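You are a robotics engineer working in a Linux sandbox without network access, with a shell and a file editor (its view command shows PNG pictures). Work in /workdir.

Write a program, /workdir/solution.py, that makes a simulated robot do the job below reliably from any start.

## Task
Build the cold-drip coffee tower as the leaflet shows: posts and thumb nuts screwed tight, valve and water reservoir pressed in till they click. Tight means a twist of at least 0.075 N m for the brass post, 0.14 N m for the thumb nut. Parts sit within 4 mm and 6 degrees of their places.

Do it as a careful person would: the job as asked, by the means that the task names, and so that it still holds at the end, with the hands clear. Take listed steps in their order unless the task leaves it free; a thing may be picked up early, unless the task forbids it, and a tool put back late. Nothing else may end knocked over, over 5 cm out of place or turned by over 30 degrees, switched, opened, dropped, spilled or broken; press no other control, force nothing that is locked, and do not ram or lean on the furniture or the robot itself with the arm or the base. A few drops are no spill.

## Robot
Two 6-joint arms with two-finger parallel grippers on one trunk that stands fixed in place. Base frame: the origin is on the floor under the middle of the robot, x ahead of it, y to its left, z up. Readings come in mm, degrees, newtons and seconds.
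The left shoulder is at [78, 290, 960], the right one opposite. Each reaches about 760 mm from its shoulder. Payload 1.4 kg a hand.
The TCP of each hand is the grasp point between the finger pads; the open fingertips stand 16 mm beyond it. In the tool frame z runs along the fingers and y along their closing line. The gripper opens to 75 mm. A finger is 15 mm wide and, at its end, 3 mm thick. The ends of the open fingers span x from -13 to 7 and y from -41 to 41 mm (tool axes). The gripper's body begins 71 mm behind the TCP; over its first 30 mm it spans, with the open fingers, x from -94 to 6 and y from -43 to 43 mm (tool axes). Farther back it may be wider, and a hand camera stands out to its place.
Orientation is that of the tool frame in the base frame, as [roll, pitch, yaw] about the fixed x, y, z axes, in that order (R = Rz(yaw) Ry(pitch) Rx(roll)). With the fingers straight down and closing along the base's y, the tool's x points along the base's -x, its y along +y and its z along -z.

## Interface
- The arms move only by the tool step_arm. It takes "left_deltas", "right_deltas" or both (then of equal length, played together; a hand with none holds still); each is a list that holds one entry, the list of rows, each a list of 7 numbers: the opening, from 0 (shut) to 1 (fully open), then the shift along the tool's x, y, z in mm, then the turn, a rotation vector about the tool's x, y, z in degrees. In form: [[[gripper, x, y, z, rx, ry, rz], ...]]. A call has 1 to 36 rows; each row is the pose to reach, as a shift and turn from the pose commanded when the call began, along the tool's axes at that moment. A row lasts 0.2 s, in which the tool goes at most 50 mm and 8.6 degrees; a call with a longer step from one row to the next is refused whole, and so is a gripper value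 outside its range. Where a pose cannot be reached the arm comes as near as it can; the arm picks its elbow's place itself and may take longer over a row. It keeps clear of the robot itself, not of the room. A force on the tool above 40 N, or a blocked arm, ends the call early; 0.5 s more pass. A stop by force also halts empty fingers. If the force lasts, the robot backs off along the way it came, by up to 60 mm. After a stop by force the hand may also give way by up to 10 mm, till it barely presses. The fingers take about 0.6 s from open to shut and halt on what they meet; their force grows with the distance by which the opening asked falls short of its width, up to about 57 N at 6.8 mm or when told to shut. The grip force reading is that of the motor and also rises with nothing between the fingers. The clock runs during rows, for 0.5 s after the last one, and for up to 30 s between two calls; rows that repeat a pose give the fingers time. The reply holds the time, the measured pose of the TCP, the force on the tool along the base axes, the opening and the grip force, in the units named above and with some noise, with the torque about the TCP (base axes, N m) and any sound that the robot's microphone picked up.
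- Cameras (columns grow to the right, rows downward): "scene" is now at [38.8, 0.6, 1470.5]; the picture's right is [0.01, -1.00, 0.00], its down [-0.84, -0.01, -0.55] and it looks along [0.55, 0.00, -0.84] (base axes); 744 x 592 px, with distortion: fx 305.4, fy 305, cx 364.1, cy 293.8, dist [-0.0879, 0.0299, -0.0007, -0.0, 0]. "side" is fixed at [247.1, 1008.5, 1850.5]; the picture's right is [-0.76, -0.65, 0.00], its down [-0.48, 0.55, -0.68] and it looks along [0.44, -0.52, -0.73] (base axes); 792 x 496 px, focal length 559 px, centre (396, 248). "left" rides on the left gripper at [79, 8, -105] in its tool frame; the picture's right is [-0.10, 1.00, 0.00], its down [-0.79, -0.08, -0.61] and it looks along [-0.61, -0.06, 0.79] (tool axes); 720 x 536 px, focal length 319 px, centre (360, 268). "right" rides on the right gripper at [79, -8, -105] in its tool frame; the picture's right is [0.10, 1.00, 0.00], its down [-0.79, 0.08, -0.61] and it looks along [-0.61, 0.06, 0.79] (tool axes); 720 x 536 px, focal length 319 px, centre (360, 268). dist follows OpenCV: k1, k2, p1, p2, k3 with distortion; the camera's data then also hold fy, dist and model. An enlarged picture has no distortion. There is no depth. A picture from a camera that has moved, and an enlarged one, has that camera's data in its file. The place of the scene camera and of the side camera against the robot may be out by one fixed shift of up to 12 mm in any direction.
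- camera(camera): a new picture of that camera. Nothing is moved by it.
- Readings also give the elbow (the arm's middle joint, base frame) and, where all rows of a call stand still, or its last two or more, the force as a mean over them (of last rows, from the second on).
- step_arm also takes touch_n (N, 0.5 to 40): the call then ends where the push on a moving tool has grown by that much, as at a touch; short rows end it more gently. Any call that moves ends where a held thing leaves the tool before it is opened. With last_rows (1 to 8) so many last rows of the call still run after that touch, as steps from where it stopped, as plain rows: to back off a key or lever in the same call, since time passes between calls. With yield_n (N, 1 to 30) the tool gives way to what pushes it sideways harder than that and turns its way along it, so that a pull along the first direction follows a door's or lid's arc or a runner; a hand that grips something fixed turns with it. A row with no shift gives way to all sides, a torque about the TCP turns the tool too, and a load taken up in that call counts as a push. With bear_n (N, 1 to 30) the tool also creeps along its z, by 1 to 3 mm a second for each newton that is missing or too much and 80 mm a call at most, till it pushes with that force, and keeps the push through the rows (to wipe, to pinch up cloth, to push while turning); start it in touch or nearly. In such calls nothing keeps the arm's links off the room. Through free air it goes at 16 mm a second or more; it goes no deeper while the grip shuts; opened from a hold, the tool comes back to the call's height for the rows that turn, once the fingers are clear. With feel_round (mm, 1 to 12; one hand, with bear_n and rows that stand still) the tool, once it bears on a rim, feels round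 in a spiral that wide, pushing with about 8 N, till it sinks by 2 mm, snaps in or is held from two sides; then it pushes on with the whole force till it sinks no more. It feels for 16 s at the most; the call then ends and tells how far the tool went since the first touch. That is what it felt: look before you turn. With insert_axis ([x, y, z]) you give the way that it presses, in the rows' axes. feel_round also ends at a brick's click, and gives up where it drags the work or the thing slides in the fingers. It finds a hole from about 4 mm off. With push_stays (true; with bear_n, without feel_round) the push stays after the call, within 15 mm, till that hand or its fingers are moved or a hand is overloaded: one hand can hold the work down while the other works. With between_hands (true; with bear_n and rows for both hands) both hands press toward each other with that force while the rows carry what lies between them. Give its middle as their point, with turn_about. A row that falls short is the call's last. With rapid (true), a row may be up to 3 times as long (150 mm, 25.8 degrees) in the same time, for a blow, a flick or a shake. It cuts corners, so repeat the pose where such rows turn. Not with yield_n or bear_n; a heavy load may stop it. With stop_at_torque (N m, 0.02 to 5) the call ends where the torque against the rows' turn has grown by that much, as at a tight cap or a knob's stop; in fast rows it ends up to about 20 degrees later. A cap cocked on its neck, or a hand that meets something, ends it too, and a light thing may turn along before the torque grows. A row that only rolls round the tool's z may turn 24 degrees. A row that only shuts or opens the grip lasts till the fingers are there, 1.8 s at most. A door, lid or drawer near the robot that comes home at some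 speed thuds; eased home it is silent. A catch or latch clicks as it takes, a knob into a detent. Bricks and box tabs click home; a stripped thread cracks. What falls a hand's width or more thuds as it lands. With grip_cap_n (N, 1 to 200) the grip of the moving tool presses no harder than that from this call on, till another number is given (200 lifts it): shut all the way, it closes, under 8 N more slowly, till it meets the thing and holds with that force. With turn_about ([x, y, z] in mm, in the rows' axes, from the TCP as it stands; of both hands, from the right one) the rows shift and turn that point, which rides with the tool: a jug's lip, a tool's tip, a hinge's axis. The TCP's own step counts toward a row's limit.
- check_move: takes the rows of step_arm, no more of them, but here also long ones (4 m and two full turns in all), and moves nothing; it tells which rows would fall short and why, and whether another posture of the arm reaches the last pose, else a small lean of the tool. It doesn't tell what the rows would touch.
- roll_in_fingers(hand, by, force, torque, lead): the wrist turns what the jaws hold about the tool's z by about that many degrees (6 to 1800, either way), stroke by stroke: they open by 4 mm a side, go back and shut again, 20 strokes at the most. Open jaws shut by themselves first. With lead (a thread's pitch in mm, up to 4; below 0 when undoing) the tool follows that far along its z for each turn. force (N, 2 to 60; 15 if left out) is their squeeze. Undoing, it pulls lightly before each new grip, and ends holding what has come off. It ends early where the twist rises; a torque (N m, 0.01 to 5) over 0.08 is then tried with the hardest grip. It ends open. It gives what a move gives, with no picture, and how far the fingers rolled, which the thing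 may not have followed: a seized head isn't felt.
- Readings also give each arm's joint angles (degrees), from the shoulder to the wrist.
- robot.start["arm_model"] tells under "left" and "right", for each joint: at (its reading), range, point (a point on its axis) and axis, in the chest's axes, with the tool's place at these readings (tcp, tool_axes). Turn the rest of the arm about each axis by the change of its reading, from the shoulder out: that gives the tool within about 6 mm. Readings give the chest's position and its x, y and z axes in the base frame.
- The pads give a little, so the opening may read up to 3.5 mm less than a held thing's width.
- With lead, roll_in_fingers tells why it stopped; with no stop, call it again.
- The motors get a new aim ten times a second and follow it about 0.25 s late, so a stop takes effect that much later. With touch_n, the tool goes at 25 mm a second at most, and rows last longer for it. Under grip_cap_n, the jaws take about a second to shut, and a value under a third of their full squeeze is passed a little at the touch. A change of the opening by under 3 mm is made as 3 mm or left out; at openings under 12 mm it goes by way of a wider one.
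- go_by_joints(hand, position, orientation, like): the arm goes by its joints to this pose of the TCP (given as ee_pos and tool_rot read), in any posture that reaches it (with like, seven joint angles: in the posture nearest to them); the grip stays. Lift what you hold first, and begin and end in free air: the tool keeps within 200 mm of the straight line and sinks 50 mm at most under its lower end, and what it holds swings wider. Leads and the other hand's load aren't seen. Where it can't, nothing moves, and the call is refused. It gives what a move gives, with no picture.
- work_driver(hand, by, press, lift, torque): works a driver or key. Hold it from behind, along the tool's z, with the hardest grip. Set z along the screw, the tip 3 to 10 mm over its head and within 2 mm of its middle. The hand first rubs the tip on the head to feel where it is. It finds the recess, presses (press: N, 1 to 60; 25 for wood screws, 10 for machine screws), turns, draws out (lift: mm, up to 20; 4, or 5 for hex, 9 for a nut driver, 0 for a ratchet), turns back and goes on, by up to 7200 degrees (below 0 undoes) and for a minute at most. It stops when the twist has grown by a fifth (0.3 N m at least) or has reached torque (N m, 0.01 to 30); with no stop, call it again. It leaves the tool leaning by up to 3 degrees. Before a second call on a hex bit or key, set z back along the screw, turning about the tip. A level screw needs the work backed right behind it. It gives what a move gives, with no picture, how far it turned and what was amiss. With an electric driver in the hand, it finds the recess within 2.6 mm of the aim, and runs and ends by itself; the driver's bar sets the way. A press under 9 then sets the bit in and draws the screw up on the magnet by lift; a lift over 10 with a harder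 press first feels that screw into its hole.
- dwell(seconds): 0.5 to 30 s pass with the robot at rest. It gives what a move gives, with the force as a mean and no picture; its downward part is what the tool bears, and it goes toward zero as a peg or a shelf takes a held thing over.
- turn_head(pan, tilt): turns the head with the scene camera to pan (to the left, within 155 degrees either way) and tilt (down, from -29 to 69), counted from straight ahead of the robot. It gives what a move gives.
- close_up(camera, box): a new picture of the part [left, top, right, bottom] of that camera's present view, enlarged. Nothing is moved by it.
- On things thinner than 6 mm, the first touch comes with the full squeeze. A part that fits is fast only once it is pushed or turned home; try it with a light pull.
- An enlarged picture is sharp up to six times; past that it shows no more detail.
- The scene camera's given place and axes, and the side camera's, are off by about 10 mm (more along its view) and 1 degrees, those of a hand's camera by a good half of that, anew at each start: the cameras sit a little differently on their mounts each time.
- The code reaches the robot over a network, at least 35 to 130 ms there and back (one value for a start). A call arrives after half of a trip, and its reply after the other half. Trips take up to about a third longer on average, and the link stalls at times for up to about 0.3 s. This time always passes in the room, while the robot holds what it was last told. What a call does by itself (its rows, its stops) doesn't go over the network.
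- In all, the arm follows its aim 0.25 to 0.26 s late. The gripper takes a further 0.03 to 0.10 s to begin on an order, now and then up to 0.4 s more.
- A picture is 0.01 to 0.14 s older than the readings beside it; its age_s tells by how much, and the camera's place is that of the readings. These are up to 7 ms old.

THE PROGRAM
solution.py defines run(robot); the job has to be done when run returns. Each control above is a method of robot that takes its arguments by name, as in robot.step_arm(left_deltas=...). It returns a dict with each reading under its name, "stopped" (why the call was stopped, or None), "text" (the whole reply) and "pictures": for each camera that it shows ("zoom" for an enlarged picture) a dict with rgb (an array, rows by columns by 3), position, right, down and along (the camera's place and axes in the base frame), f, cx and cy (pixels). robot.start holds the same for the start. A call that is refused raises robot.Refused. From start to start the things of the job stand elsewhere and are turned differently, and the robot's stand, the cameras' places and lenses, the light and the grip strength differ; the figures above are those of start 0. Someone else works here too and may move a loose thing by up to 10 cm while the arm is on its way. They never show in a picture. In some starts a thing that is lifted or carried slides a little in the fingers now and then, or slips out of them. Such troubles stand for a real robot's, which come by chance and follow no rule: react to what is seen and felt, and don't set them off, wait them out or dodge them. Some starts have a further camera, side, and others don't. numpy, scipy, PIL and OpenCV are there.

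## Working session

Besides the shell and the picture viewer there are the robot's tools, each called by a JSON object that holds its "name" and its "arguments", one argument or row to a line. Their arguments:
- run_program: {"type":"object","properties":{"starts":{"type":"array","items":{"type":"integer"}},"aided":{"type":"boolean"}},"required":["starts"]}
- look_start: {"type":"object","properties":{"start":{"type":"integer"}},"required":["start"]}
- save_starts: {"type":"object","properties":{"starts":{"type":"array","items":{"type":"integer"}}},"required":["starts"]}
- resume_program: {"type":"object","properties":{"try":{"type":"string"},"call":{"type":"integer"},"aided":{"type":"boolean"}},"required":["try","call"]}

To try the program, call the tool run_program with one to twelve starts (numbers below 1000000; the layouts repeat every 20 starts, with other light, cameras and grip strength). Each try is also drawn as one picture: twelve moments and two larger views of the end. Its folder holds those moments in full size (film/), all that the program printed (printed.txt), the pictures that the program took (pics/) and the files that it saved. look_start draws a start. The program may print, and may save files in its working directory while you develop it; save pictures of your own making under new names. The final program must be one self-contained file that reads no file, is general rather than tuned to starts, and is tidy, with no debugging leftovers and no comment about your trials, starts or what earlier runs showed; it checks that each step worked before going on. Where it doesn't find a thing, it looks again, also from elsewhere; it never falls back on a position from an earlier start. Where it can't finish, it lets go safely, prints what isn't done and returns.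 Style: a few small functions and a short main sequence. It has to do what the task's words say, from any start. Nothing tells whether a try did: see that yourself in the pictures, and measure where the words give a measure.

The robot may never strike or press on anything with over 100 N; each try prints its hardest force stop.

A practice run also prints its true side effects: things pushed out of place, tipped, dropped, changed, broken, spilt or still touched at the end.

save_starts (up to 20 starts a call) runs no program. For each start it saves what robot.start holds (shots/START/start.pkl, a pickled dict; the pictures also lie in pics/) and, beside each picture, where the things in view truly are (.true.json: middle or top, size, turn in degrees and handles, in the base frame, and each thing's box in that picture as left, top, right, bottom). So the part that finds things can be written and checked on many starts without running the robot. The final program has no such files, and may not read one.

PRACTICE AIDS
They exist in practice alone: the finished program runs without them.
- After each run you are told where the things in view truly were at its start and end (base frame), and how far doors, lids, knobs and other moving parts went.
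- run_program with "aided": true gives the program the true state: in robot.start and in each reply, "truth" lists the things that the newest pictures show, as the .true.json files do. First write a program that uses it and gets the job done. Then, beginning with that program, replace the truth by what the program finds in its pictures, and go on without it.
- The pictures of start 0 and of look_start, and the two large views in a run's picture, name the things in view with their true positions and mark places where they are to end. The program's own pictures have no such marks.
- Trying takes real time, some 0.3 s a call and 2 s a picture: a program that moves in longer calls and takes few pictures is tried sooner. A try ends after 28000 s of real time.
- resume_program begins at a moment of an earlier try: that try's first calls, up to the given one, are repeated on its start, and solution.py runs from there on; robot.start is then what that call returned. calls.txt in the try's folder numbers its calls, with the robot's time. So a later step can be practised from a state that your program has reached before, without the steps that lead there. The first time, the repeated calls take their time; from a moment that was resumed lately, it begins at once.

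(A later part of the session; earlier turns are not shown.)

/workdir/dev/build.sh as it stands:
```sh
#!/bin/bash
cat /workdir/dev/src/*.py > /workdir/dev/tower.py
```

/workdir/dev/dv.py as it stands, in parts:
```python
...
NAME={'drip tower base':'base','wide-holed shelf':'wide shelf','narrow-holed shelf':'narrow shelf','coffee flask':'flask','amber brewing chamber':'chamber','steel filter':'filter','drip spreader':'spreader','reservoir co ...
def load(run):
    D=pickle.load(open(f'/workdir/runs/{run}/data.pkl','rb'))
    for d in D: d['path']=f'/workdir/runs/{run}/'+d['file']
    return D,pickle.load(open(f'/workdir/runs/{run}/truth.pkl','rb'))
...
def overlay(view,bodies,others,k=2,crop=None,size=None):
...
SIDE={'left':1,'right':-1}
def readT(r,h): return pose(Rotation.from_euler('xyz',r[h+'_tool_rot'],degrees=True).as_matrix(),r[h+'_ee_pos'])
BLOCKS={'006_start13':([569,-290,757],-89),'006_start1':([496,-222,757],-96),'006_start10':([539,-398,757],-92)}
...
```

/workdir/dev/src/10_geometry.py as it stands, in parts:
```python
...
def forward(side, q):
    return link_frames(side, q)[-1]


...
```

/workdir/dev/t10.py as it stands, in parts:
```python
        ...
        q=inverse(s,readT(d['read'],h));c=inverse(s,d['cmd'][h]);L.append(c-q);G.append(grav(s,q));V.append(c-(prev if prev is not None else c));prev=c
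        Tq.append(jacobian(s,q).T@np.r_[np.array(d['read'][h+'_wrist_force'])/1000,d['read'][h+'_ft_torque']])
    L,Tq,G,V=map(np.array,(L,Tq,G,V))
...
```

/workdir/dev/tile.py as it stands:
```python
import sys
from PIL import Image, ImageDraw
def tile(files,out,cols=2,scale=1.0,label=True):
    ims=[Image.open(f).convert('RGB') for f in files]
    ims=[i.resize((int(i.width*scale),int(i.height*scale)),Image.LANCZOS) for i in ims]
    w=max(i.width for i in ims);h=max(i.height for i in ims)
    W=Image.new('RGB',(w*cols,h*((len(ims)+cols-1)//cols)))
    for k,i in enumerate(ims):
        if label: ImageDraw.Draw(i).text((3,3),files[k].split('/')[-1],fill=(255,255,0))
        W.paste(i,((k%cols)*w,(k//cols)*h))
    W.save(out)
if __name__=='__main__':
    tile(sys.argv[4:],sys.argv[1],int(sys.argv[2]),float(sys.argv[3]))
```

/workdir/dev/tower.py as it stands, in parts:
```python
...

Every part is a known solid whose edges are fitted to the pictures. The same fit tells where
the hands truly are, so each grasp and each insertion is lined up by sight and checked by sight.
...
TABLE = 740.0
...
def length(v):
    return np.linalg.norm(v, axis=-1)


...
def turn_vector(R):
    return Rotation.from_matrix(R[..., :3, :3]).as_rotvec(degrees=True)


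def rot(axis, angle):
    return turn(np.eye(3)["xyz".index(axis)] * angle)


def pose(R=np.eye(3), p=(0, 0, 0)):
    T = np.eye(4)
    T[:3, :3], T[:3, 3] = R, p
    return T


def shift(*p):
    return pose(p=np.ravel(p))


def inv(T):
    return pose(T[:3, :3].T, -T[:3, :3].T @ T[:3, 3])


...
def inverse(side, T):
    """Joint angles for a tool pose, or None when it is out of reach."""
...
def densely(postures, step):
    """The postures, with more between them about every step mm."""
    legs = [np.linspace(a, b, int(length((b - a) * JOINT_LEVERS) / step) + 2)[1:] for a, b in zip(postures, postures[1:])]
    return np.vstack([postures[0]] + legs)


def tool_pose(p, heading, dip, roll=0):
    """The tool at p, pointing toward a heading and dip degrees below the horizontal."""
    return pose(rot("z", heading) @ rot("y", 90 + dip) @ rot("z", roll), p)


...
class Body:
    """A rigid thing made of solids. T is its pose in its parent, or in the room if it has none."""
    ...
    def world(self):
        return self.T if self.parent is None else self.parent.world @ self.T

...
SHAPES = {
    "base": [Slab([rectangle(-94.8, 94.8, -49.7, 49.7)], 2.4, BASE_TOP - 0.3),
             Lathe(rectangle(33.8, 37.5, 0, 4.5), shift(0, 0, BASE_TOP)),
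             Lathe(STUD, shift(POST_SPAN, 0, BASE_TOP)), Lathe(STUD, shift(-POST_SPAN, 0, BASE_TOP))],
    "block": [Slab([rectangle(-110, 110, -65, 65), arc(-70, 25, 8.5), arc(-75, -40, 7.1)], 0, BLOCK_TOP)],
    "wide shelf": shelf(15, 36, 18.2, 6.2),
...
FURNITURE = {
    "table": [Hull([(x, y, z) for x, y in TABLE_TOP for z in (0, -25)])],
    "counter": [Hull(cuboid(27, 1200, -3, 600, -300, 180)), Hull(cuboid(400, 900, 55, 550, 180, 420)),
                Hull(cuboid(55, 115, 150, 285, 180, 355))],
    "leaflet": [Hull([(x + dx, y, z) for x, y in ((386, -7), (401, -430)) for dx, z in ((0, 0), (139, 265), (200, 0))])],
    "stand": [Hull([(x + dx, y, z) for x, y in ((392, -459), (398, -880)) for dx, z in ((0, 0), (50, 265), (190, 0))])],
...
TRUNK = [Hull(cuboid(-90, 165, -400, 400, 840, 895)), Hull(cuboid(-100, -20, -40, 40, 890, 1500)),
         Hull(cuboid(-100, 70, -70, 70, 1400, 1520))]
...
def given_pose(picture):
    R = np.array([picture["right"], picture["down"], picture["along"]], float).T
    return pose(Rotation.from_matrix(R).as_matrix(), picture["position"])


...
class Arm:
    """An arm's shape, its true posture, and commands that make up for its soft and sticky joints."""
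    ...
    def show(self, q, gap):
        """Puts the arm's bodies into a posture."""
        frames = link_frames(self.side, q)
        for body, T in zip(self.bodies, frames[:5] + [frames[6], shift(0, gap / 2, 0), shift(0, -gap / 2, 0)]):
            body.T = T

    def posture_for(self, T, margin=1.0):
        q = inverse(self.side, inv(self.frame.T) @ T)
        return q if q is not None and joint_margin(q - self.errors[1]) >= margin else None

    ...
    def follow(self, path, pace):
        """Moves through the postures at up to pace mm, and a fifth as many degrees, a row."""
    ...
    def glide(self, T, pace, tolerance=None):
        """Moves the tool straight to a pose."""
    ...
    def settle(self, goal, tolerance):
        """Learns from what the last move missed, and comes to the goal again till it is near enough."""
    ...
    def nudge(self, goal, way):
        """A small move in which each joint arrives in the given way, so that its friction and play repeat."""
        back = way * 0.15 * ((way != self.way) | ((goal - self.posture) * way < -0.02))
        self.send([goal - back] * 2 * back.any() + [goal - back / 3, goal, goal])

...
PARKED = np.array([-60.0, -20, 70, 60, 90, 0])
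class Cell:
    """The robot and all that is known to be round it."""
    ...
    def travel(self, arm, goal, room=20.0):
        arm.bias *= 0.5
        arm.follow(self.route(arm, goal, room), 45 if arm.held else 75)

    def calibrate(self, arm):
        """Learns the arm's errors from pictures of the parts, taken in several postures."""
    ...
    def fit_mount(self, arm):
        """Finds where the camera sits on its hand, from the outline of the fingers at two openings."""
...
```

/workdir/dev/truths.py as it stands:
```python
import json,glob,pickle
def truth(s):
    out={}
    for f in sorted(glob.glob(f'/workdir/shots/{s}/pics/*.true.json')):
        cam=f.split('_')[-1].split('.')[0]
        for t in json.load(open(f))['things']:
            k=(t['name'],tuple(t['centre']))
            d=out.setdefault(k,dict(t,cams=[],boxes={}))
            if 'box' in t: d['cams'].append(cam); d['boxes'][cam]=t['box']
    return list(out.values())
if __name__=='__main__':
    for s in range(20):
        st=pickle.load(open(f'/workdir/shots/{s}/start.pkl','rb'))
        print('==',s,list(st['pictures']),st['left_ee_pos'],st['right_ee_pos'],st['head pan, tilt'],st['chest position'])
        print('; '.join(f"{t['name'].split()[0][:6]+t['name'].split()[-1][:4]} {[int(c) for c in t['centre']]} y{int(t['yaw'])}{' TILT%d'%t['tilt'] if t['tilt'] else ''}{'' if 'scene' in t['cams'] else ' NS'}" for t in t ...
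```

```bash
cd /workdir/dev && export OMP_NUM_THREADS=1 OPENBLAS_NUM_THREADS=1 && cat > lab.py <<'EOF'
"""dev harness: logging, overlays, state pickles"""
from dv import *
import tower,time,os,traceback
LOG=[];N=[0]
class Spy:
    def __init__(s,robot): s.r=robot;s.start=robot.start;s.Refused=robot.Refused;s.truth=robot.start.get('truth');s.t=robot.start.get('time_s',0)
    def __getattr__(s,k):
        def f(**a):
            r=getattr(s.r,k)(**a);N[0]+=1;s.last=r
            if r.get('truth'): s.truth=r['truth']
            if 'time_s' in r: s.t=r['time_s']
            if r.get('stopped'): print(f'[{N[0]}] STOPPED',r['stopped'])
            for key in r:
                if 'sound' in key or 'hear' in key: print(f'[{N[0]}]',key,r[key])
            return r
        return f
def state(cell):
    B=cell.parts+cell.furniture+[b for a in cell.arms for b in (a.hand,)]
    ix=lambda b:None if b is None else B.index(b)
    return dict(n=N[0],head=cell.head.T,parts=[(b.name,b.T,ix(b.parent)) for b in cell.parts],furn=[(b.name,b.world) for b in cell.furniture],
      extra={k:v for k,v in vars(cell).items() if isinstance(v,(int,float,str,np.ndarray))},
      arms=[dict({k:v for k,v in vars(a).items() if isinstance(v,(float,int,np.ndarray)) or k=='samples'},cam=a.camera.T,fr=a.frame.T,held=ix(a.held)) for a in cell.arms])
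def save(cell,tag):
    pickle.dump(dict(state(cell),start={k:v for k,v in cell.robot.start.items() if k!='pictures'},lens={c:dict(p,rgb=p['rgb'].shape) for c,p in cell.robot.start['pictures'].items()}),open(f'{tag}.pkl','wb'))
    print(f'== {tag}: call {N[0]} t={cell.robot.t} wall={time.time()-T0:.0f}')
class Fake:
    Refused=Exception;t=0
def restore(robot,path):
    S=pickle.load(open(path,'rb'));robot=robot or Fake()
    robot.start=dict(S['start'],pictures={c:dict(p,rgb=np.zeros(p['rgb'],np.uint8)) for c,p in S['lens'].items()})
    cell=Cell(robot);cell.head.T=S['head'];N[0]=S['n'];vars(cell).update(S['extra'])
    cell.parts=[Body(n,SHAPES[n],T) for n,T,_ in S['parts']];cell.furniture=[Body(n,FURNITURE.get(n,TRUNK),T) for n,T in S['furn']]
    B=cell.parts+cell.furniture+[a.hand for a in cell.arms]
    for b,(_,_,p) in zip(cell.parts,S['parts']): b.parent=None if p is None else B[p]
    for a,d in zip(cell.arms,S['arms']):
        d=dict(d);a.camera.T=d.pop('cam');a.frame.T=d.pop('fr');h=d.pop('held');vars(a).update(d);a.held=None if h is None else B[h];a.show(a.posture,a.gap)
    return cell
T0=time.time()
_step=Arm.step
def step(a,rows,**o):
    r=_step(a,rows,**o);n=a.name
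    LOG.append(dict(n=N[0],t=r['time_s'],arm=n,rows=len(rows),cmd=inverse(a.side,a.command),read=a.reading,way=a.way.copy(),bias=a.bias.copy(),gap=a.gap,hand=a.hand.world,F=r.get(n+'_mean force',r[n+'_wrist_force']),M=r[n+'_ft_torque'],grip=r[n+'_finger_force']))
    l=LOG[-1]
    with open('moves.txt','a') as f: print(l['n'],l['t'],n[0],len(rows),'p',l['hand'][:3,3].round(1),'lag',None if l['cmd'] is None else l['cmd']-l['read'],''.join('-0+'[int(w)+1] for w in a.way),'bias',a.bias,'gap',a.gap,l['grip'],'F',l['F'],l['M'],file=f)
    return r
Arm.step=step
_refit=Cell.refit
def refit(cell,views,freedoms,*a,**k):
    before={b:b.T.copy() for b in freedoms};hands=[x.hand.world for x in cell.arms];S=state(cell)
    m=_refit(cell,views,freedoms,*a,**k)
    with open('moves.txt','a') as f:
        print(N[0],'LOOK',[v.camera.name for v in views],*[f'{x.name} {x.hand.world[:3,3]-h[:3,3]} {length(turn_vector(x.hand.world@inv(h))):.2f}' for x,h in zip(cell.arms,hands) if x.camera in [v.camera for v in views]],
          *[f'| {b.name} {m[b].points},{m[b].share:.2f} {b.T[:3,3]-T[:3,3]} {turn_vector(b.T@inv(T))}' for b,T in before.items() if b in m],file=f)
    for i,v in enumerate(views):
        cv2.imwrite(f'v{N[0]:04d}{v.camera.name[0]}{i}.jpg',overlay(v,cell.parts,cell.movables,1),[1,88])
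    return m
Cell.refit=refit
def true_cell(robot,run):
    cell=Cell(robot)
    for a in cell.arms: a.follow(densely([a.posture,PARKED],40),75)
    D,cell.parts,cam,V=world(run);cell.head.T=cam.T
    m=[t for t in truth(int(run.split('start')[1])) if 'menu' in t['name']][0]
    T=pose(rot('z',m['yaw']+98),(*m['centre'][:2],TABLE))@shift(-84,-217,0)
    cell.furniture+=[Body(n,s,T) for n,s in FURNITURE.items()]
    return cell
def tell(cell,*names):
    print('   truth',[(NAME[t['name']],t['centre'],t['yaw'],t['tilt']) for t in cell.robot.truth or [] if NAME.get(t['name']) in names])
def guarded(f):
    def run(robot):
        try: f(Spy(robot))
        except Exception: print(traceback.format_exc()[-900:])
        pickle.dump(LOG,open('log.pkl','wb'))
    return run
EOF
cat > exp1.py <<'EOF'
from lab import *
@guarded
def run(robot):
    cell=true_cell(robot,'006_start13')
    for a in cell.arms:
        cell.fit_mount(a);cell.calibrate(a);print(a.errors);cell.travel(a,PARKED)
    save(cell,'cal')
    a=cell.arms[1]
    q=a.posture_for(tool_pose((560,-130,900),20,40));cell.travel(a,q);a.settle(q,.25)
    for d in ((0,0,-20),(0,0,-3),(1,0,0),(-1,0,0),(0,1,0),(0,-1,0),(0,0,40),(0,20,0),(0,-20,0),(-20,0,0),(20,0,0)):
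        T=shift(d)@a.hand.world;n=N[0]
        if length(d)>2: a.glide(T,15)
        else: a.nudge(a.posture_for(T),a.way)
        e=a.hand.world[:3,3]-T[:3,3];m=a.posture_for(T)-a.posture;a.settle(a.posture_for(T),.25)
        print(d,e,m*a.way,N[0]-n,a.hand.world[:3,3]-T[:3,3])
    save(cell,'moved')
EOF
cat ../solution.py; cat > ../solution.py <<'EOF'
import sys
sys.path.insert(0,'/workdir/dev')
from exp1 import run
EOF
```

```text
import sys
sys.path.insert(0,'/workdir/dev')
from collect import run
```

{"name": "run_program", "arguments": {
  "starts": [13],
  "aided": true
}}

```text
start 13: the program ran to its end; ended at 64 s after 37 calls; force stops 0; side effects: none; picture: runs/007_start13/film.png
truly, at the start (base frame, mm): drip tower base middle [662.0, -70.0, 755.0], turned -94.0 degrees; wide-holed shelf middle [549.0, -66.0, 746.0], turned -94.0 degrees; narrow-holed shelf middle [436.0, -28.0, 746.0], turned 83.0 degrees; coffee flask middle [494.0, 214.0, 777.0], turned 16.0 degrees; amber brewing chamber middle [542.0, 93.0, 773.0], turned -98.0 degrees; steel filter middle [441.0, -201.0, 759.0], turned 112.0 degrees; drip spreader middle [450.0, 109.0, 749.0], turned 80.0 degrees; reservoir cover middle [589.0, 177.0, 754.0], turned -71.0 degrees; brass post middle [604.0, -310.0, 876.0], turned -89.0 degrees; thumb nut middle [529.0, -301.0, 776.0], turned -89.0 degrees; brass post middle [605.0, -375.0, 876.0], turned -89.0 degrees; thumb nut middle [530.0, -366.0, 776.0], turned -89.0 degrees; drip valve middle [366.0, -211.0, 756.0], turned -77.0 degrees; water reservoir middle [593.0, -220.0, 792.0], turned -89.0 degrees; menu stand middle [468.0, 520.0, 1006.0], turned -102.0 degrees; parts block middle [569.0, -290.0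, 757.0], turned -89.0 degrees
truly, at the end (base frame, mm): drip tower base middle [662.0, -70.0, 755.0], turned -94.0 degrees; wide-holed shelf middle [549.0, -66.0, 746.0], turned -94.0 degrees; narrow-holed shelf middle [436.0, -28.0, 746.0], turned 83.0 degrees; coffee flask middle [494.0, 214.0, 777.0], turned 16.0 degrees; amber brewing chamber middle [542.0, 93.0, 773.0], turned -98.0 degrees; steel filter middle [441.0, -201.0, 759.0], turned 112.0 degrees; drip spreader middle [450.0, 109.0, 749.0], turned 80.0 degrees; reservoir cover middle [589.0, 177.0, 754.0], turned -71.0 degrees; brass post middle [604.0, -310.0, 876.0], turned -89.0 degrees; thumb nut middle [529.0, -301.0, 776.0], turned -89.0 degrees; brass post middle [605.0, -375.0, 876.0], turned -89.0 degrees; thumb nut middle [530.0, -366.0, 776.0], turned -89.0 degrees; drip valve middle [366.0, -211.0, 756.0], turned -77.0 degrees; water reservoir middle [593.0, -220.0, 792.0], turned -89.0 degrees; parts block middle [569.0, -290.0, 757.0], turned -89.0 degrees; leaflet middle [838.0, 59.0, 873.0], turned -92.0 degrees
[[ 2.38  3.73 -2.8   0.74 -0.57  0.87]
 [-0.03  0.5  -0.34  0.55 -1.83 -0.51]
 [ 0.    0.   -0.    0.03 -0.12  0.  ]]
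[[ 2.69  0.99  0.36  0.23 -0.63  0.21]
 [ 0.01 -0.41  0.84 -0.66  0.29 -1.28]
 [-0.    0.    0.   -0.01  0.13  0.  ]]
== cal: call 36 t=59.9 wall=57
Traceback (most recent call last):
  File "/workdir/dev/lab.py", line 70, in run
    try: f(Spy(robot))
         ~^^^^^^^^^^^^
  File "/workdir/dev/exp1.py", line 9, in run
    q=a.posture_for(tool_pose((560,-130,900),20,40));cell.travel(a,q);a.settle(q,.25)
                                                                      ~~~~~~~~^^^^^^^
  File "/workdir/dev/tower.py", line 783, in settle
    self.nudge(goal, self.way)
    ~~~~~~~~~~^^^^^^^^^^^^^^^^
  File "/workdir/dev/tower.py", line 788, in nudge
    self.send([goal - back] * 2 * back.any() + [goal - back / 3, goal, goal])
              ~~~~~~~~~~~~~~~~~~^~~~~~~~~~~~
TypeError: can't multiply sequence by non-int of type 'numpy.bool'
```

```bash
cd /workdir/dev && export OMP_NUM_THREADS=1 OPENBLAS_NUM_THREADS=1 && sed -i 's/\[goal - back\] \* 2 \* back.any()/[goal - back] * (2 if back.any() else 0)/' src/40_arm.py && ./build.sh && cut -c1-130 ../runs/007_start13/moves.txt | sed 's/  */ /g' | tail -32; python - <<'EOF'
s=open('exp1.py').read()
a=s.index("    cell=true_cell");b=s.index("    a=cell.arms[1]")
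open('exp1.py','w').write(s[:a]+"    cell=restore(robot,'/workdir/runs/007_start13/cal.pkl')\n"+s[b:])
EOF
cd ..; python dev/tile.py pics/a.png 4 0.55 runs/007_start13/v00*.jpg
```

```text
2 5.2 r 10 p [ 206.1 -551.1 1289.3] lag [-0.53 -0.45 -0.47 -0.46 -0.55 0.29] -----+ bias [0. 0. 0. 0. 0. 0.] gap 75.1 0.1 F [0.5,
3 12.6 l 1 p [ 205.9 548.9 1288.6] lag [-0.43 0.13 -1.15 -0.27 -0.04 0.29] -----+ bias [0. 0. 0. 0. 0. 0.] gap 20.0 0.0 F [0.36
5 13.9 l 1 p [ 205.5 549.2 1288.7] lag [-0.37 0.11 -1.1 -0.28 -0.15 0.11] -----+ bias [0. 0. 0. 0. 0. 0.] gap 75.1 0.1 F [0.32
7 15.7 l 4 p [ 205.5 547.9 1292.2] lag [-0.37 -0.19 -0.27 -0.56 -0.39 0.29] -----+ bias [0. 0. 0. 0. 0. 0.] gap 75.1 0.1 F [0.52
8 LOOK ['left'] left [0. 0. 0.] 0.00
9 20.3 l 17 p [505.1 -80.7 852.1] lag [-0. 0.82 1.02 -0.88 0.42 -0.26] +++-+- bias [0. 0. 0. 0. 0. 0.] gap 75.1 0.0 F [-0.1, 
10 LOOK ['left'] left [ 8.29 11.83 -7.64] 4.17
11 22.3 l 4 p [504. -81.2 850.4] lag [ 0.13 0.76 0.48 -0.52 0.39 -0.47] +++-+- bias [0. 0. 0. 0. 0. 0.] gap 75.1 0.1 F [-0.53,
12 LOOK ['left'] left [ 0.83 0.3 -5.97] 0.62
13 25.6 l 10 p [410.9 -86.1 892.7] lag [ 0.12 0.71 -0.63 0.42 0.34 0.44] ++-+++ bias [0. 0. 0. 0. 0. 0.] gap 75.1 0.1 F [-2.2,
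14 LOOK ['left'] left [-1.92 6.24 -2.43] 0.87
15 28.5 l 8 p [ 470.1 -114.1 840.6] lag [ 0.34 -1.26 1.16 -1.49 0.54 0.36] +-+-++ bias [0. 0. 0. 0. 0. 0.] gap 75.1 0.0 F [1.2
16 LOOK ['left'] left [ 4.51 2.07 -2.92] 0.38
17 31.4 l 8 p [483.2 -79.7 838.7] lag [-0.16 -0.96 0.62 -0.76 -0.28 -0.43] --+--- bias [0. 0. 0. 0. 0. 0.] gap 75.1 0.0 F [0.9, -
18 LOOK ['left'] left [ 2.09 4.69 -3.68] 0.83
19 36.3 l 18 p [ 199.3 551.2 1290.3] lag [-0.19 -0.41 -0.17 0.33 0.66 0.46] ---++- bias [0. 0. 0. 0. 0. 0.] gap 75.1 0.0 F [0.
20 37.5 r 1 p [ 206.1 -551.1 1289.3] lag [-0.39 -0.45 -0.47 -0.46 -0.3 0.27] -----+ bias [0. 0. 0. 0. 0. 0.] gap 19.6 0.0 F [0.5
22 38.9 r 1 p [ 205.9 -551.2 1289.3] lag [-0.4 -0.45 -0.48 -0.45 -0.47 0. ] -----+ bias [0. 0. 0. 0. 0. 0.] gap 75.1 0.0 F [0.3
24 40.7 r 4 p [ 205.8 -551.4 1293.9] lag [-0.11 -0.39 -0.06 -0.37 -0.24 0.35] -----+ bias [0. 0. 0. 0. 0. 0.] gap 75.1 0.1 F [0.0
25 LOOK ['right'] right [0. 0. 0.] 0.00
26 44.7 r 15 p [ 490. -155.4 849.9] lag [ 0.27 0.68 0.52 -0.75 -0.23 -0.45] +++--- bias [0. 0. 0. 0. 0. 0.] gap 75.1 0.0 F [1.
27 LOOK ['right'] right [2.6 1.84 5.97] 2.15
28 47.7 r 9 p [ 534.1 -133.2 865.7] lag [ 0.35 0.92 -0.73 0.5 0.31 0.17] ++-+++ bias [0. 0. 0. 0. 0. 0.] gap 75.1 0.0 F [-2.
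29 LOOK ['right'] right [-1.6 -1.54 -2.04] 0.44
30 50.0 r 5 p [ 514.4 -112.5 862.8] lag [ 0.41 -0.78 0.07 -0.18 0.66 0.44] +-+-++ bias [0. 0. 0. 0. 0. 0.] gap 75.1 0.1 F [2.0
31 LOOK ['right'] right [-0.48 -0.11 -0.63] 0.25
32 52.8 r 8 p [ 471.1 -108.7 841.9] lag [ 0.33 -0.74 0.48 -0.57 0.63 0.48] +-+-++ bias [0. 0. 0. 0. 0. 0.] gap 75.1 0.0 F [1.8
33 LOOK ['right'] right [-0.65 -0.13 0.14] 0.19
34 55.8 r 9 p [ 469.5 -145.6 838.6] lag [-0.21 -0.71 0.32 -0.62 -0.16 -0.53] --+--- bias [0. 0. 0. 0. 0. 0.] gap 75.1 0.1 F [1.7
35 LOOK ['right'] right [0.28 0.13 1.32] 0.33
36 59.9 r 14 p [ 202.4 -548.8 1288.8] lag [-0.58 -0.06 -0.6 0.41 -0.54 -0.25] ---++- bias [0. 0. 0. 0. 0. 0.] gap 75.1 0.1 F [0.
37 63.7 r 14 p [ 559.2 -129. 900.2] lag [ 0.13 0.84 0.61 -0.88 -0.32 -0.34] +++--- bias [0. 0. 0. 0. 0. 0.] gap 75.1 0.0 F [-1
```

{"name": "resume_program", "arguments": {
  "try": "007_start13",
  "call": 36
}}

```text
start 13: the program ran to its end; ended at 158 s after 60 calls; force stops 0; side effects: none; picture: runs/008_start13/film.png
truly, at the start (base frame, mm): drip tower base middle [662.0, -70.0, 755.0], turned -94.0 degrees; wide-holed shelf middle [549.0, -66.0, 746.0], turned -94.0 degrees; narrow-holed shelf middle [436.0, -28.0, 746.0], turned 83.0 degrees; coffee flask middle [494.0, 214.0, 777.0], turned 16.0 degrees; amber brewing chamber middle [542.0, 93.0, 773.0], turned -98.0 degrees; steel filter middle [441.0, -201.0, 759.0], turned 112.0 degrees; drip spreader middle [450.0, 109.0, 749.0], turned 80.0 degrees; reservoir cover middle [589.0, 177.0, 754.0], turned -71.0 degrees; brass post middle [604.0, -310.0, 876.0], turned -89.0 degrees; thumb nut middle [529.0, -301.0, 776.0], turned -89.0 degrees; brass post middle [605.0, -375.0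, 876.0], turned -89.0 degrees; thumb nut middle [530.0, -366.0, 776.0], turned -89.0 degrees; drip valve middle [366.0, -211.0, 756.0], turned -77.0 degrees; water reservoir middle [593.0, -220.0, 792.0], turned -89.0 degrees; menu stand middle [468.0, 520.0, 1006.0], turned -102.0 degrees; parts block middle [569.0, -290.0, 757.0], turned -89.0 degrees
truly, at the end (base frame, mm): drip tower base middle [662.0, -70.0, 755.0], turned -94.0 degrees; wide-holed shelf middle [549.0, -66.0, 746.0], turned -94.0 degrees; narrow-holed shelf middle [436.0, -28.0, 746.0], turned 83.0 degrees; coffee flask middle [494.0, 214.0, 777.0], turned 16.0 degrees; amber brewing chamber middle [542.0, 93.0, 773.0], turned -98.0 degrees; steel filter middle [441.0, -201.0, 759.0], turned 112.0 degrees; drip spreader middle [450.0, 109.0, 749.0], turned 80.0 degrees; reservoir cover middle [589.0, 177.0, 754.0], turned -71.0 degrees; brass post middle [604.0, -310.0, 876.0], turned -89.0 degrees; thumb nut middle [529.0, -301.0, 776.0], turned -89.0 degrees; brass post middle [605.0, -375.0, 876.0], turned -89.0 degrees; thumb nut middle [530.0, -366.0, 776.0], turned -89.0 degrees; drip valve middle [366.0, -211.0, 756.0], turned -77.0 degrees; water reservoir middle [593.0, -220.0, 792.0], turned -89.0 degrees; parts block middle [569.0, -290.0, 757.0], turned -89.0 degrees; leaflet middle [838.0, 59.0, 873.0], turned -92.0 degrees
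(0, 0, -20) [ 0.26 -0.01  3.51] [-0.01  0.39  0.16  0.34 -0.09 -0.07] 5 [-2.02  0.69 -1.06]
(0, 0, -3) [0.  0.3 2.3] [-0.04  0.19  0.37  0.66 -0.03 -0.03] 5 [-2.29 -0.4  -1.96]
(1, 0, 0) [-0.89 -1.29 -0.29] [ 0.04  0.1  -0.03  0.38 -0.15  0.22] 5 [-0.5  -0.09 -1.29]
(-1, 0, 0) [-0.62 -0.61 -2.27] [ 0.05 -0.07 -0.56 -0.74 -0.02 -0.1 ] 5 [-3.88 -0.21 -2.97]
(0, 1, 0) [-0.79 -0.5  -0.4 ] [ 0.07 -0.01  0.18  0.56  0.1  -0.09] 5 [1.4  0.49 0.39]
(0, -1, 0) [0.2 0.8 0. ] [-0.09 -0.02 -0.11 -0.32 -0.02  0.07] 5 [-1.   -1.39 -1.77]
(0, 0, 40) [-0.49 -0.81  1.03] [-0.02 -0.15 -0.14 -0.47 -0.29 -0.08] 5 [1.   1.58 0.92]
(0, 20, 0) [-1.47 -0.31 -3.2 ] [0.04 0.03 0.82 0.77 0.22 0.05] 5 [0.15 1.5  0.06]
(0, -20, 0) [0.69 2.2  1.3 ] [ 0.07 -0.01  0.03 -0.37 -0.45 -0.08] 5 [-0.2   0.5   0.21]
(-20, 0, 0) [1.   0.49 0.9 ] [ 0.07  0.04  0.13 -0.15  0.23 -0.03] 5 [-0.29 -0.61 -0.77]
(20, 0, 0) [-2.41 -0.18 -1.6 ] [ 0.06  0.03  0.02 -0.67 -0.07 -0.25] 5 [-0.54 -1.07 -1.1 ]
== moved: call 96 t=158.2 wall=94
```

View /workdir/pics/a.png

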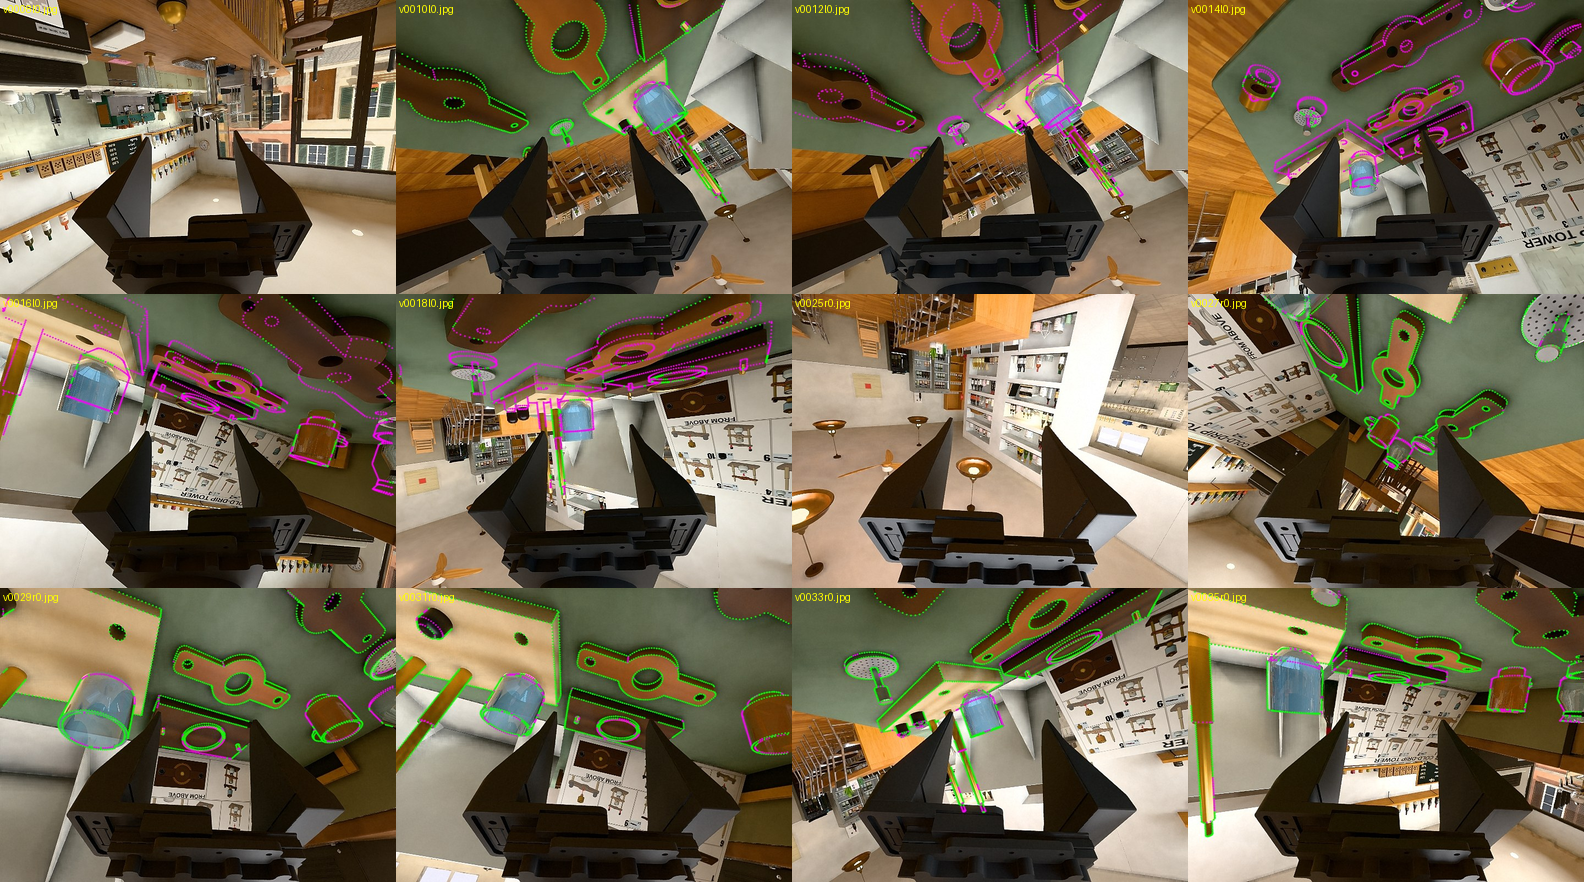

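```bash
cd /workdir/dev && python - <<'EOF'
from dv import *
L=pickle.load(open('../runs/008_start13/log.pkl','rb'))
import cv2
C=np.array([l['cmd'] for l in L]);R=np.array([l['read'] for l in L]);r0=R[4]
for l in L[:26]: print(l['n'],l['rows'],'c',l['cmd']-r0,'r',l['read']-r0,''.join('-0+'[int(w)+1] for w in l['way']))
EOF
```

```text
37 14 c [ 0.24  0.91  0.6  -1.04  0.2   0.65] r [ 0.03 -0.11  0.35 -0.74 -0.07  0.27] +++-++
38 5 c [ 0.19  1.16  0.26 -0.65  0.08  0.65] r [-0.    0.46 -0.05 -0.32 -0.29  0.51] +++-++
39 5 c [ 0.19  0.83  0.33 -0.68  0.2   0.4 ] r [-0.    0.37 -0.06 -0.21 -0.05  0.13] +++-++
40 5 c [ 0.18  0.59  0.39 -0.81  0.06  0.55] r [-0.04  0.23  0.03 -0.67 -0.27  0.36] +++-++
41 5 c [ 0.21  0.49  0.37 -0.49  0.15  0.46] r [0. 0. 0. 0. 0. 0.] +++-++
42 5 c [ 0.22  2.33  2.4  -4.15  0.33  0.19] r [ 0.01  1.58  1.89 -3.67  0.08  0.07] +++-++
43 5 c [ 0.21  2.72  2.55 -4.49  0.25  0.12] r [ 0.04  2.12  2.19 -4.11  0.03  0.03] +++-++
44 5 c [ 0.17  2.56  2.41 -4.39  0.21  0.09] r [-0.08  2.07  1.83 -4.   -0.24 -0.12] +++-++
45 5 c [ 0.24  2.45  2.62 -4.39  0.45  0.2 ] r [-0.01  1.94  2.59 -4.22  0.31 -0.07] +++-++
46 5 c [ 0.25  2.48  2.08 -4.18  0.14  0.28] r [-0.05  1.93  2.03 -3.47 -0.59  0.1 ] +++-++
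47 4 c [ 0.2   2.76  2.35 -4.23 -0.45  0.37] r [-0.02  2.06  1.95 -3.41 -0.56  0.12] +++-++
48 5 c [ 0.16  2.95  2.71 -4.89 -0.48  0.35] r [-0.12  2.21  2.41 -4.63 -0.99  0.18] +++-++
49 5 c [ 0.23  2.99  2.61 -4.32 -0.09  0.26] r [ 0.04  2.28  2.29 -4.08 -0.09  0.09] +++-++
50 5 c [ 0.14  2.95  2.63 -4.3  -0.58  0.27] r [-0.06  2.26  2.29 -4.15 -0.99  0.09] +++-++
51 5 c [ 0.14  2.94  2.65 -4.21 -0.18  0.27] r [ 0.01  2.26  2.32 -3.39 -0.47  0.21] +++-++
52 5 c [ 0.16  3.13  2.37 -3.43 -0.09  0.35] r [-0.07  2.34  2.06 -2.9  -0.35 -0.04] +++-++
53 5 c [ 0.2   3.24  2.35 -3.81 -0.23  0.58] r [ 0.02  2.49  2.03 -3.53 -0.33  0.41] +++-++
54 5 c [ 0.15  3.19  2.36 -3.57 -0.4   0.35] r [-0.03  2.49  2.26 -3.36 -0.7   0.18] +++-++
55 5 c [ 0.15  3.14  2.14 -3.49 -0.2   0.35] r [-0.08  2.53  1.39 -2.62 -0.36  0.22] +++-++
56 5 c [ 0.2   3.05  2.78 -4.16 -0.33  0.31] r [-0.07  2.46  2.42 -3.77 -0.73 -0.11] +++-++
57 5 c [ 0.2   2.88  3.45 -4.75 -0.53  0.05] r [-0.07  2.35  3.27 -4.61 -0.68  0.02] +++-++
58 5 c [ 0.25  2.82  2.88 -4.01 -0.55 -0.05] r [ 0.01  2.29  2.53 -3.61 -0.67 -0.32] +++-++
59 5 c [ 0.21  2.81  3.05 -4.27 -0.58  0.19] r [-0.05  2.33  2.82 -4.05 -1.09  0.1 ] +++-++
60 5 c [ 0.23  2.76  2.93 -4.1  -0.19 -0.  ] r [ 0.04  2.18  2.56 -3.93 -0.2  -0.17] +++-++
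61 5 c [ 0.16  2.85  3.08 -4.04 -0.69  0.09] r [-0.06  2.18  3.1  -3.38 -1.15 -0.04] +++-++
62 5 c [ 0.26  2.81  3.39 -3.51 -1.04  0.22] r [ 0.    2.25  2.83 -2.79 -1.15  0.14] +++-++
```

```bash
cd /workdir/dev && cat > exp1.py <<'EOF'
from lab import *
def raw(a,Q):
    o=inv(a.command);rows=[]
    for q in Q:
        a.command=forward(a.side,q);s=o@a.command;rows.append([*s[:3,3],*turn_vector(s)])
    a.step(rows)
@guarded
def run(robot):
    cell=restore(robot,'/workdir/runs/007_start13/cal.pkl')
    a=cell.arms[1]
    q=a.posture_for(tool_pose((560,-130,900),20,40));cell.travel(a,q)
    c=inverse(a.side,a.command)
    raw(a,np.linspace(c,c-3,4));raw(a,np.linspace(c-3,c,10))
    for k in range(4): raw(a,[c])
    for k in range(16): c=c+.07;raw(a,[c])
    for k in range(24): c=c-.1;raw(a,[c])
    for k in range(4):
        raw(a,np.linspace(c,c-3,3));raw(a,list(np.linspace(c-3,c-1,3))+list(np.linspace(c-1,c,9)[1:]))
    A=np.array([.45,1.1,.9,.9,.8,.7])
    for k in range(6):
        raw(a,[c+A*x*(-1)**i for i,x in enumerate(np.linspace(1.6,.4,16))]+[c]);c=c+.1*(k>=2)
EOF
```

```text
(no output)
```

{"name": "resume_program", "arguments": {
  "try": "007_start13",
  "call": 36
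}}

```text
start 13: the program ran to its end; ended at 145 s after 61 calls; force stops 0; side effects: none; picture: runs/009_start13/film.png
truly, at the start (base frame, mm): drip tower base middle [662.0, -70.0, 755.0], turned -94.0 degrees; wide-holed shelf middle [549.0, -66.0, 746.0], turned -94.0 degrees; narrow-holed shelf middle [436.0, -28.0, 746.0], turned 83.0 degrees; coffee flask middle [494.0, 214.0, 777.0], turned 16.0 degrees; amber brewing chamber middle [542.0, 93.0, 773.0], turned -98.0 degrees; steel filter middle [441.0, -201.0, 759.0], turned 112.0 degrees; drip spreader middle [450.0, 109.0, 749.0], turned 80.0 degrees; reservoir cover middle [589.0, 177.0, 754.0], turned -71.0 degrees; brass post middle [604.0, -310.0, 876.0], turned -89.0 degrees; thumb nut middle [529.0, -301.0, 776.0], turned -89.0 degrees; brass post middle [605.0, -375.0, 876.0], turned -89.0 degrees; thumb nut middle [530.0, -366.0, 776.0], turned -89.0 degrees; drip valve middle [366.0, -211.0, 756.0], turned -77.0 degrees; water reservoir middle [593.0, -220.0, 792.0], turned -89.0 degrees; menu stand middle [468.0, 520.0, 1006.0], turned -102.0 degrees; parts block middle [569.0, -290.0, 757.0], turned -89.0 degrees
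truly, at the end (base frame, mm): drip tower base middle [662.0, -70.0, 755.0], turned -94.0 degrees; wide-holed shelf middle [549.0, -66.0, 746.0], turned -94.0 degrees; narrow-holed shelf middle [436.0, -28.0, 746.0], turned 83.0 degrees; coffee flask middle [494.0, 214.0, 777.0], turned 16.0 degrees; amber brewing chamber middle [542.0, 93.0, 773.0], turned -98.0 degrees; steel filter middle [441.0, -201.0, 759.0], turned 112.0 degrees; drip spreader middle [450.0, 109.0, 749.0], turned 80.0 degrees; reservoir cover middle [589.0, 177.0, 754.0], turned -71.0 degrees; brass post middle [604.0, -310.0, 876.0], turned -89.0 degrees; thumb nut middle [529.0, -301.0, 776.0], turned -89.0 degrees; brass post middle [605.0, -375.0, 876.0], turned -89.0 degrees; thumb nut middle [530.0, -366.0, 776.0], turned -89.0 degrees; drip valve middle [366.0, -211.0, 756.0], turned -77.0 degrees; water reservoir middle [593.0, -220.0, 792.0], turned -89.0 degrees; parts block middle [569.0, -290.0, 757.0], turned -89.0 degrees; leaflet middle [838.0, 59.0, 873.0], turned -92.0 degrees
```

```bash
cd /workdir/dev && python - <<'EOF'
from dv import *
L=pickle.load(open('../runs/009_start13/log.pkl','rb'))
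c0=L[2]['cmd'];p0=L[2]['hand'][:3,3]
for i,l in enumerate(L[2:]): print(i,l['rows'],'c %.2f'%(l['cmd']-c0)[0],'r',*((l['read']-c0)*100).round().astype(int),'p',*(l['hand'][:3,3]-p0).round(1))
EOF
```

```text
0 10 c 0.00 r -21 -72 -44 -42 -9 -32 p 0.0 0.0 0.0
1 1 c 0.00 r -21 -72 -46 -40 -9 -32 p 0.0 0.0 0.1
2 1 c 0.00 r -21 -72 -46 -40 -9 -32 p 0.0 0.0 0.1
3 1 c 0.00 r -21 -72 -46 -40 -9 -32 p 0.0 0.0 0.1
4 1 c 0.00 r -21 -72 -46 -40 -9 -32 p 0.0 0.0 0.1
5 1 c 0.07 r -19 -66 -31 -31 -7 -30 p -1.1 -0.2 -1.7
6 1 c 0.14 r -15 -64 -22 -32 -5 -28 p -1.6 -0.1 -2.5
7 1 c 0.21 r -7 -55 14 -27 -6 -28 p -3.9 -0.0 -5.7
8 1 c 0.28 r 6 -42 26 -13 26 -1 p -5.2 -0.0 -8.1
9 1 c 0.35 r 10 -32 15 8 24 16 p -5.6 0.5 -8.8
10 1 c 0.42 r 9 -30 18 3 23 15 p -5.6 0.4 -9.0
11 1 c 0.49 r 20 -13 24 11 26 10 p -6.6 1.0 -11.1
12 1 c 0.56 r 21 -13 22 22 27 11 p -6.9 1.0 -11.3
13 1 c 0.63 r 37 -10 31 41 30 15 p -8.4 1.9 -12.6
14 1 c 0.70 r 43 -11 49 44 28 13 p -9.6 2.2 -13.8
15 1 c 0.77 r 55 12 45 85 57 41 p -11.0 2.1 -16.6
16 1 c 0.84 r 58 10 44 86 60 43 p -11.1 2.3 -16.5
17 1 c 0.91 r 60 10 71 70 61 45 p -12.1 2.2 -17.7
18 1 c 0.98 r 61 17 72 102 61 47 p -13.2 1.9 -19.2
19 1 c 1.05 r 73 20 72 110 62 49 p -13.8 2.7 -19.6
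20 1 c 1.12 r 84 23 94 115 70 56 p -15.4 3.0 -21.4
21 1 c 1.02 r 84 24 98 108 74 98 p -15.5 3.2 -21.6
22 1 c 0.92 r 79 24 102 103 63 88 p -15.5 3.0 -21.8
23 1 c 0.82 r 63 24 98 88 49 83 p -14.4 2.2 -21.1
24 1 c 0.72 r 67 27 84 109 61 85 p -14.4 2.2 -21.0
25 1 c 0.62 r 67 25 89 76 69 91 p -13.5 2.3 -20.3
26 1 c 0.52 r 65 27 88 75 68 90 p -13.4 2.2 -20.4
27 1 c 0.42 r 62 30 76 84 46 61 p -13.2 2.4 -20.1
28 1 c 0.32 r 45 22 56 73 43 56 p -11.3 1.7 -17.9
29 1 c 0.22 r 51 20 45 66 49 52 p -10.6 2.2 -16.8
30 1 c 0.12 r 53 20 46 64 58 60 p -10.6 2.2 -16.9
31 1 c 0.02 r 21 22 44 55 20 52 p -9.6 0.6 -16.6
32 1 c -0.08 r 3 17 40 34 -5 19 p -8.3 -0.2 -15.4
33 1 c -0.18 r 3 14 38 28 -5 19 p -8.0 -0.1 -14.9
34 1 c -0.28 r -11 23 25 33 -8 16 p -7.2 -1.1 -14.9
35 1 c -0.38 r -26 21 18 -7 -36 -27 p -5.3 -1.4 -13.2
36 1 c -0.48 r -33 20 5 -3 -34 -25 p -4.5 -1.9 -12.4
37 1 c -0.58 r -34 14 2 -34 -35 -26 p -3.3 -1.6 -10.8
38 1 c -0.68 r -40 5 -5 -28 -39 -30 p -2.9 -1.9 -9.7
39 1 c -0.78 r -57 -22 -17 -48 -62 -67 p -1.0 -2.5 -6.1
40 1 c -0.88 r -57 -31 -23 -43 -55 -61 p -0.7 -2.6 -5.0
41 1 c -0.98 r -61 -36 -36 -65 -66 -70 p 0.7 -2.3 -3.1
42 1 c -1.08 r -70 -48 -29 -69 -55 -69 p 1.0 -3.4 -2.3
43 1 c -1.18 r -87 -64 -38 -74 -89 -105 p 2.0 -4.0 -0.2
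44 1 c -1.28 r -102 -63 -98 -75 -94 -108 p 5.3 -4.2 3.8
45 3 c -4.28 r -419 -376 -364 -333 -436 -398 p 32.3 -19.7 59.2
46 11 c -1.28 r -172 -237 -158 -109 -177 -164 p 11.8 -7.0 24.5
47 3 c -4.28 r -429 -366 -321 -346 -438 -422 p 31.1 -21.1 55.5
48 11 c -1.28 r -166 -223 -128 -203 -178 -171 p 12.9 -6.0 23.9
49 3 c -4.28 r -410 -355 -358 -322 -386 -398 p 31.9 -20.4 56.4
50 11 c -1.28 r -159 -233 -133 -188 -153 -167 p 12.8 -6.1 24.7
51 3 c -4.28 r -408 -359 -323 -353 -393 -402 p 31.2 -20.2 55.2
52 11 c -1.28 r -174 -242 -116 -175 -188 -164 p 11.8 -6.8 24.0
53 17 c -1.28 r -145 -169 -84 -102 -138 -133 p 7.2 -6.6 13.1
54 17 c -1.28 r -123 -145 -83 -107 -119 -126 p 6.7 -5.2 11.0
55 17 c -1.28 r -127 -144 -112 -108 -130 -134 p 8.1 -4.8 13.0
56 17 c -1.18 r -121 -160 -89 -85 -117 -124 p 6.4 -5.1 12.2
57 17 c -1.08 r -103 -126 -59 -101 -101 -90 p 4.7 -4.2 7.5
58 17 c -0.98 r -99 -115 -72 -79 -109 -112 p 4.4 -3.8 6.7
```

```bash
cd /workdir/dev && python - <<'EOF'
from dv import *
np.set_printoptions(precision=3)
for run in BLOCKS:
  D,_=load(run)
  for h,s in SIDE.items():
    O=[d for d in D if d['cam']==h and d['tag']=='cal']
    T=np.array([readT(d['read'],h) for d in O]);C=np.array([given_pose(d['pic']) for d in O]);J=np.array([np.delete(d['read'][h+'_joint angles'],2) for d in O])
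    Ms=np.linalg.inv(T)@C;M=pose(Rotation.from_matrix(Ms[:,:3,:3]).mean().as_matrix(),Ms[:,:3,3].mean(0))
    Q=np.array([inverse(s,t) for t in T]);Q2=np.array([inverse(s,c@inv(M)) for c in C]);E=Ms@inv(M)
    print(h,'pose-joints',(Q-J).std(0),'cam-joints',(Q2-J).std(0),'pose-cam',E[:,:3,3].std(0),turn_vector(E).std(0))
print(repr(O[0]['pic']['right'].tolist()),O[0]['pic']['position'].tolist())
O=[d for d in D if d['cam']=='left' and d['tag']=='cal']
for d in O[:8]: print(d['read']['right_ee_pos'],d['read']['right_tool_rot'],d['read']['right_joint angles'],d['read']['right_elbow'],d['read']['chest position'],d['read']['head pan, tilt'])
print(np.array([np.r_[d['pic']['position'],d['pic']['along']] for d in D if d['tag']=='arm'][:5]))
EOF
```

```text
left pose-joints [0.039 0.058 0.106 0.09  0.052 0.054] cam-joints [0.035 0.043 0.071 0.041 0.033 0.03 ] pose-cam [0.167 0.205 0.176] [0.041 0.033 0.031]
right pose-joints [0.037 0.053 0.127 0.084 0.048 0.045] cam-joints [0.032 0.038 0.055 0.041 0.027 0.029] pose-cam [0.128 0.151 0.2  ] [0.037 0.03  0.024]
left pose-joints [0.043 0.034 0.068 0.068 0.048 0.051] cam-joints [0.029 0.047 0.066 0.061 0.038 0.046] pose-cam [0.154 0.171 0.162] [0.04  0.041 0.026]
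right pose-joints [0.036 0.049 0.076 0.071 0.043 0.069] cam-joints [0.036 0.038 0.059 0.054 0.038 0.047] pose-cam [0.161 0.169 0.129] [0.04  0.034 0.034]
left pose-joints [0.034 0.043 0.084 0.074 0.046 0.041] cam-joints [0.036 0.046 0.091 0.051 0.039 0.035] pose-cam [0.169 0.154 0.175] [0.042 0.027 0.024]
right pose-joints [0.036 0.048 0.058 0.055 0.045 0.05 ] cam-joints [0.032 0.034 0.061 0.046 0.033 0.036] pose-cam [0.147 0.184 0.155] [0.031 0.033 0.022]
[-0.1898, 0.9797, -0.0642] [241.4, -111.9, 971.9]
[206.7, -551.3, 1280.0] [-179.1, 68.3, 121.2] [-59.7, -19.5, 0.0, 70.4, 60.9, 90.0, -0.4] [26.1, -240.9, 1209.0] [-0.1, 0.0, 960.2] [-6.6, 60.9]
[206.7, -551.4, 1280.0] [-179.1, 68.3, 121.2] [-59.7, -19.5, 0.0, 70.4, 60.9, 90.0, -0.4] [26.1, -240.9, 1209.0] [-0.1, 0.0, 960.2] [-6.6, 60.9]
[206.7, -551.3, 1280.0] [-179.2, 68.3, 121.2] [-59.7, -19.5, 0.0, 70.4, 60.9, 90.0, -0.4] [26.1, -240.9, 1209.0] [-0.1, 0.0, 960.2] [-6.6, 60.9]
[206.7, -551.3, 1280.0] [-179.1, 68.3, 121.2] [-59.7, -19.5, 0.0, 70.4, 60.9, 90.0, -0.4] [26.1, -240.9, 1209.0] [-0.1, 0.0, 960.2] [-6.6, 60.9]
[206.7, -551.3, 1280.0] [-179.1, 68.3, 121.2] [-59.7, -19.5, 0.0, 70.4, 60.9, 90.0, -0.4] [26.1, -240.9, 1209.0] [-0.1, 0.0, 960.2] [-6.6, 60.9]
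[206.7, -551.3, 1280.0] [-179.2, 68.3, 121.2] [-59.7, -19.5, 0.0, 70.4, 60.9, 89.9, -0.4] [26.1, -240.9, 1209.0] [-0.1, 0.0, 960.2] [-6.6, 60.9]
[206.7, -551.3, 1280.0] [-179.2, 68.3, 121.2] [-59.7, -19.5, 0.0, 70.4, 60.9, 90.0, -0.4] [26.1, -240.9, 1209.0] [-0.1, 0.0, 960.2] [-6.6, 60.9]
[206.7, -551.3, 1280.0] [-179.1, 68.3, 121.2] [-59.7, -19.5, 0.0, 70.4, 60.9, 90.0, -0.4] [26.1, -240.9, 1209.0] [-0.1, 0.0, 960.2] [-6.6, 60.9]
[[  32.3     -9.1   1464.8      0.483   -0.056   -0.874]
 [  32.3     -9.1   1464.8      0.483   -0.056   -0.874]
 [  32.3     -9.1   1464.8      0.483   -0.056   -0.874]
 [  32.3     -9.1   1464.8      0.483   -0.056   -0.874]
 [  32.3     -9.1   1464.8      0.483   -0.056   -0.874]]
```

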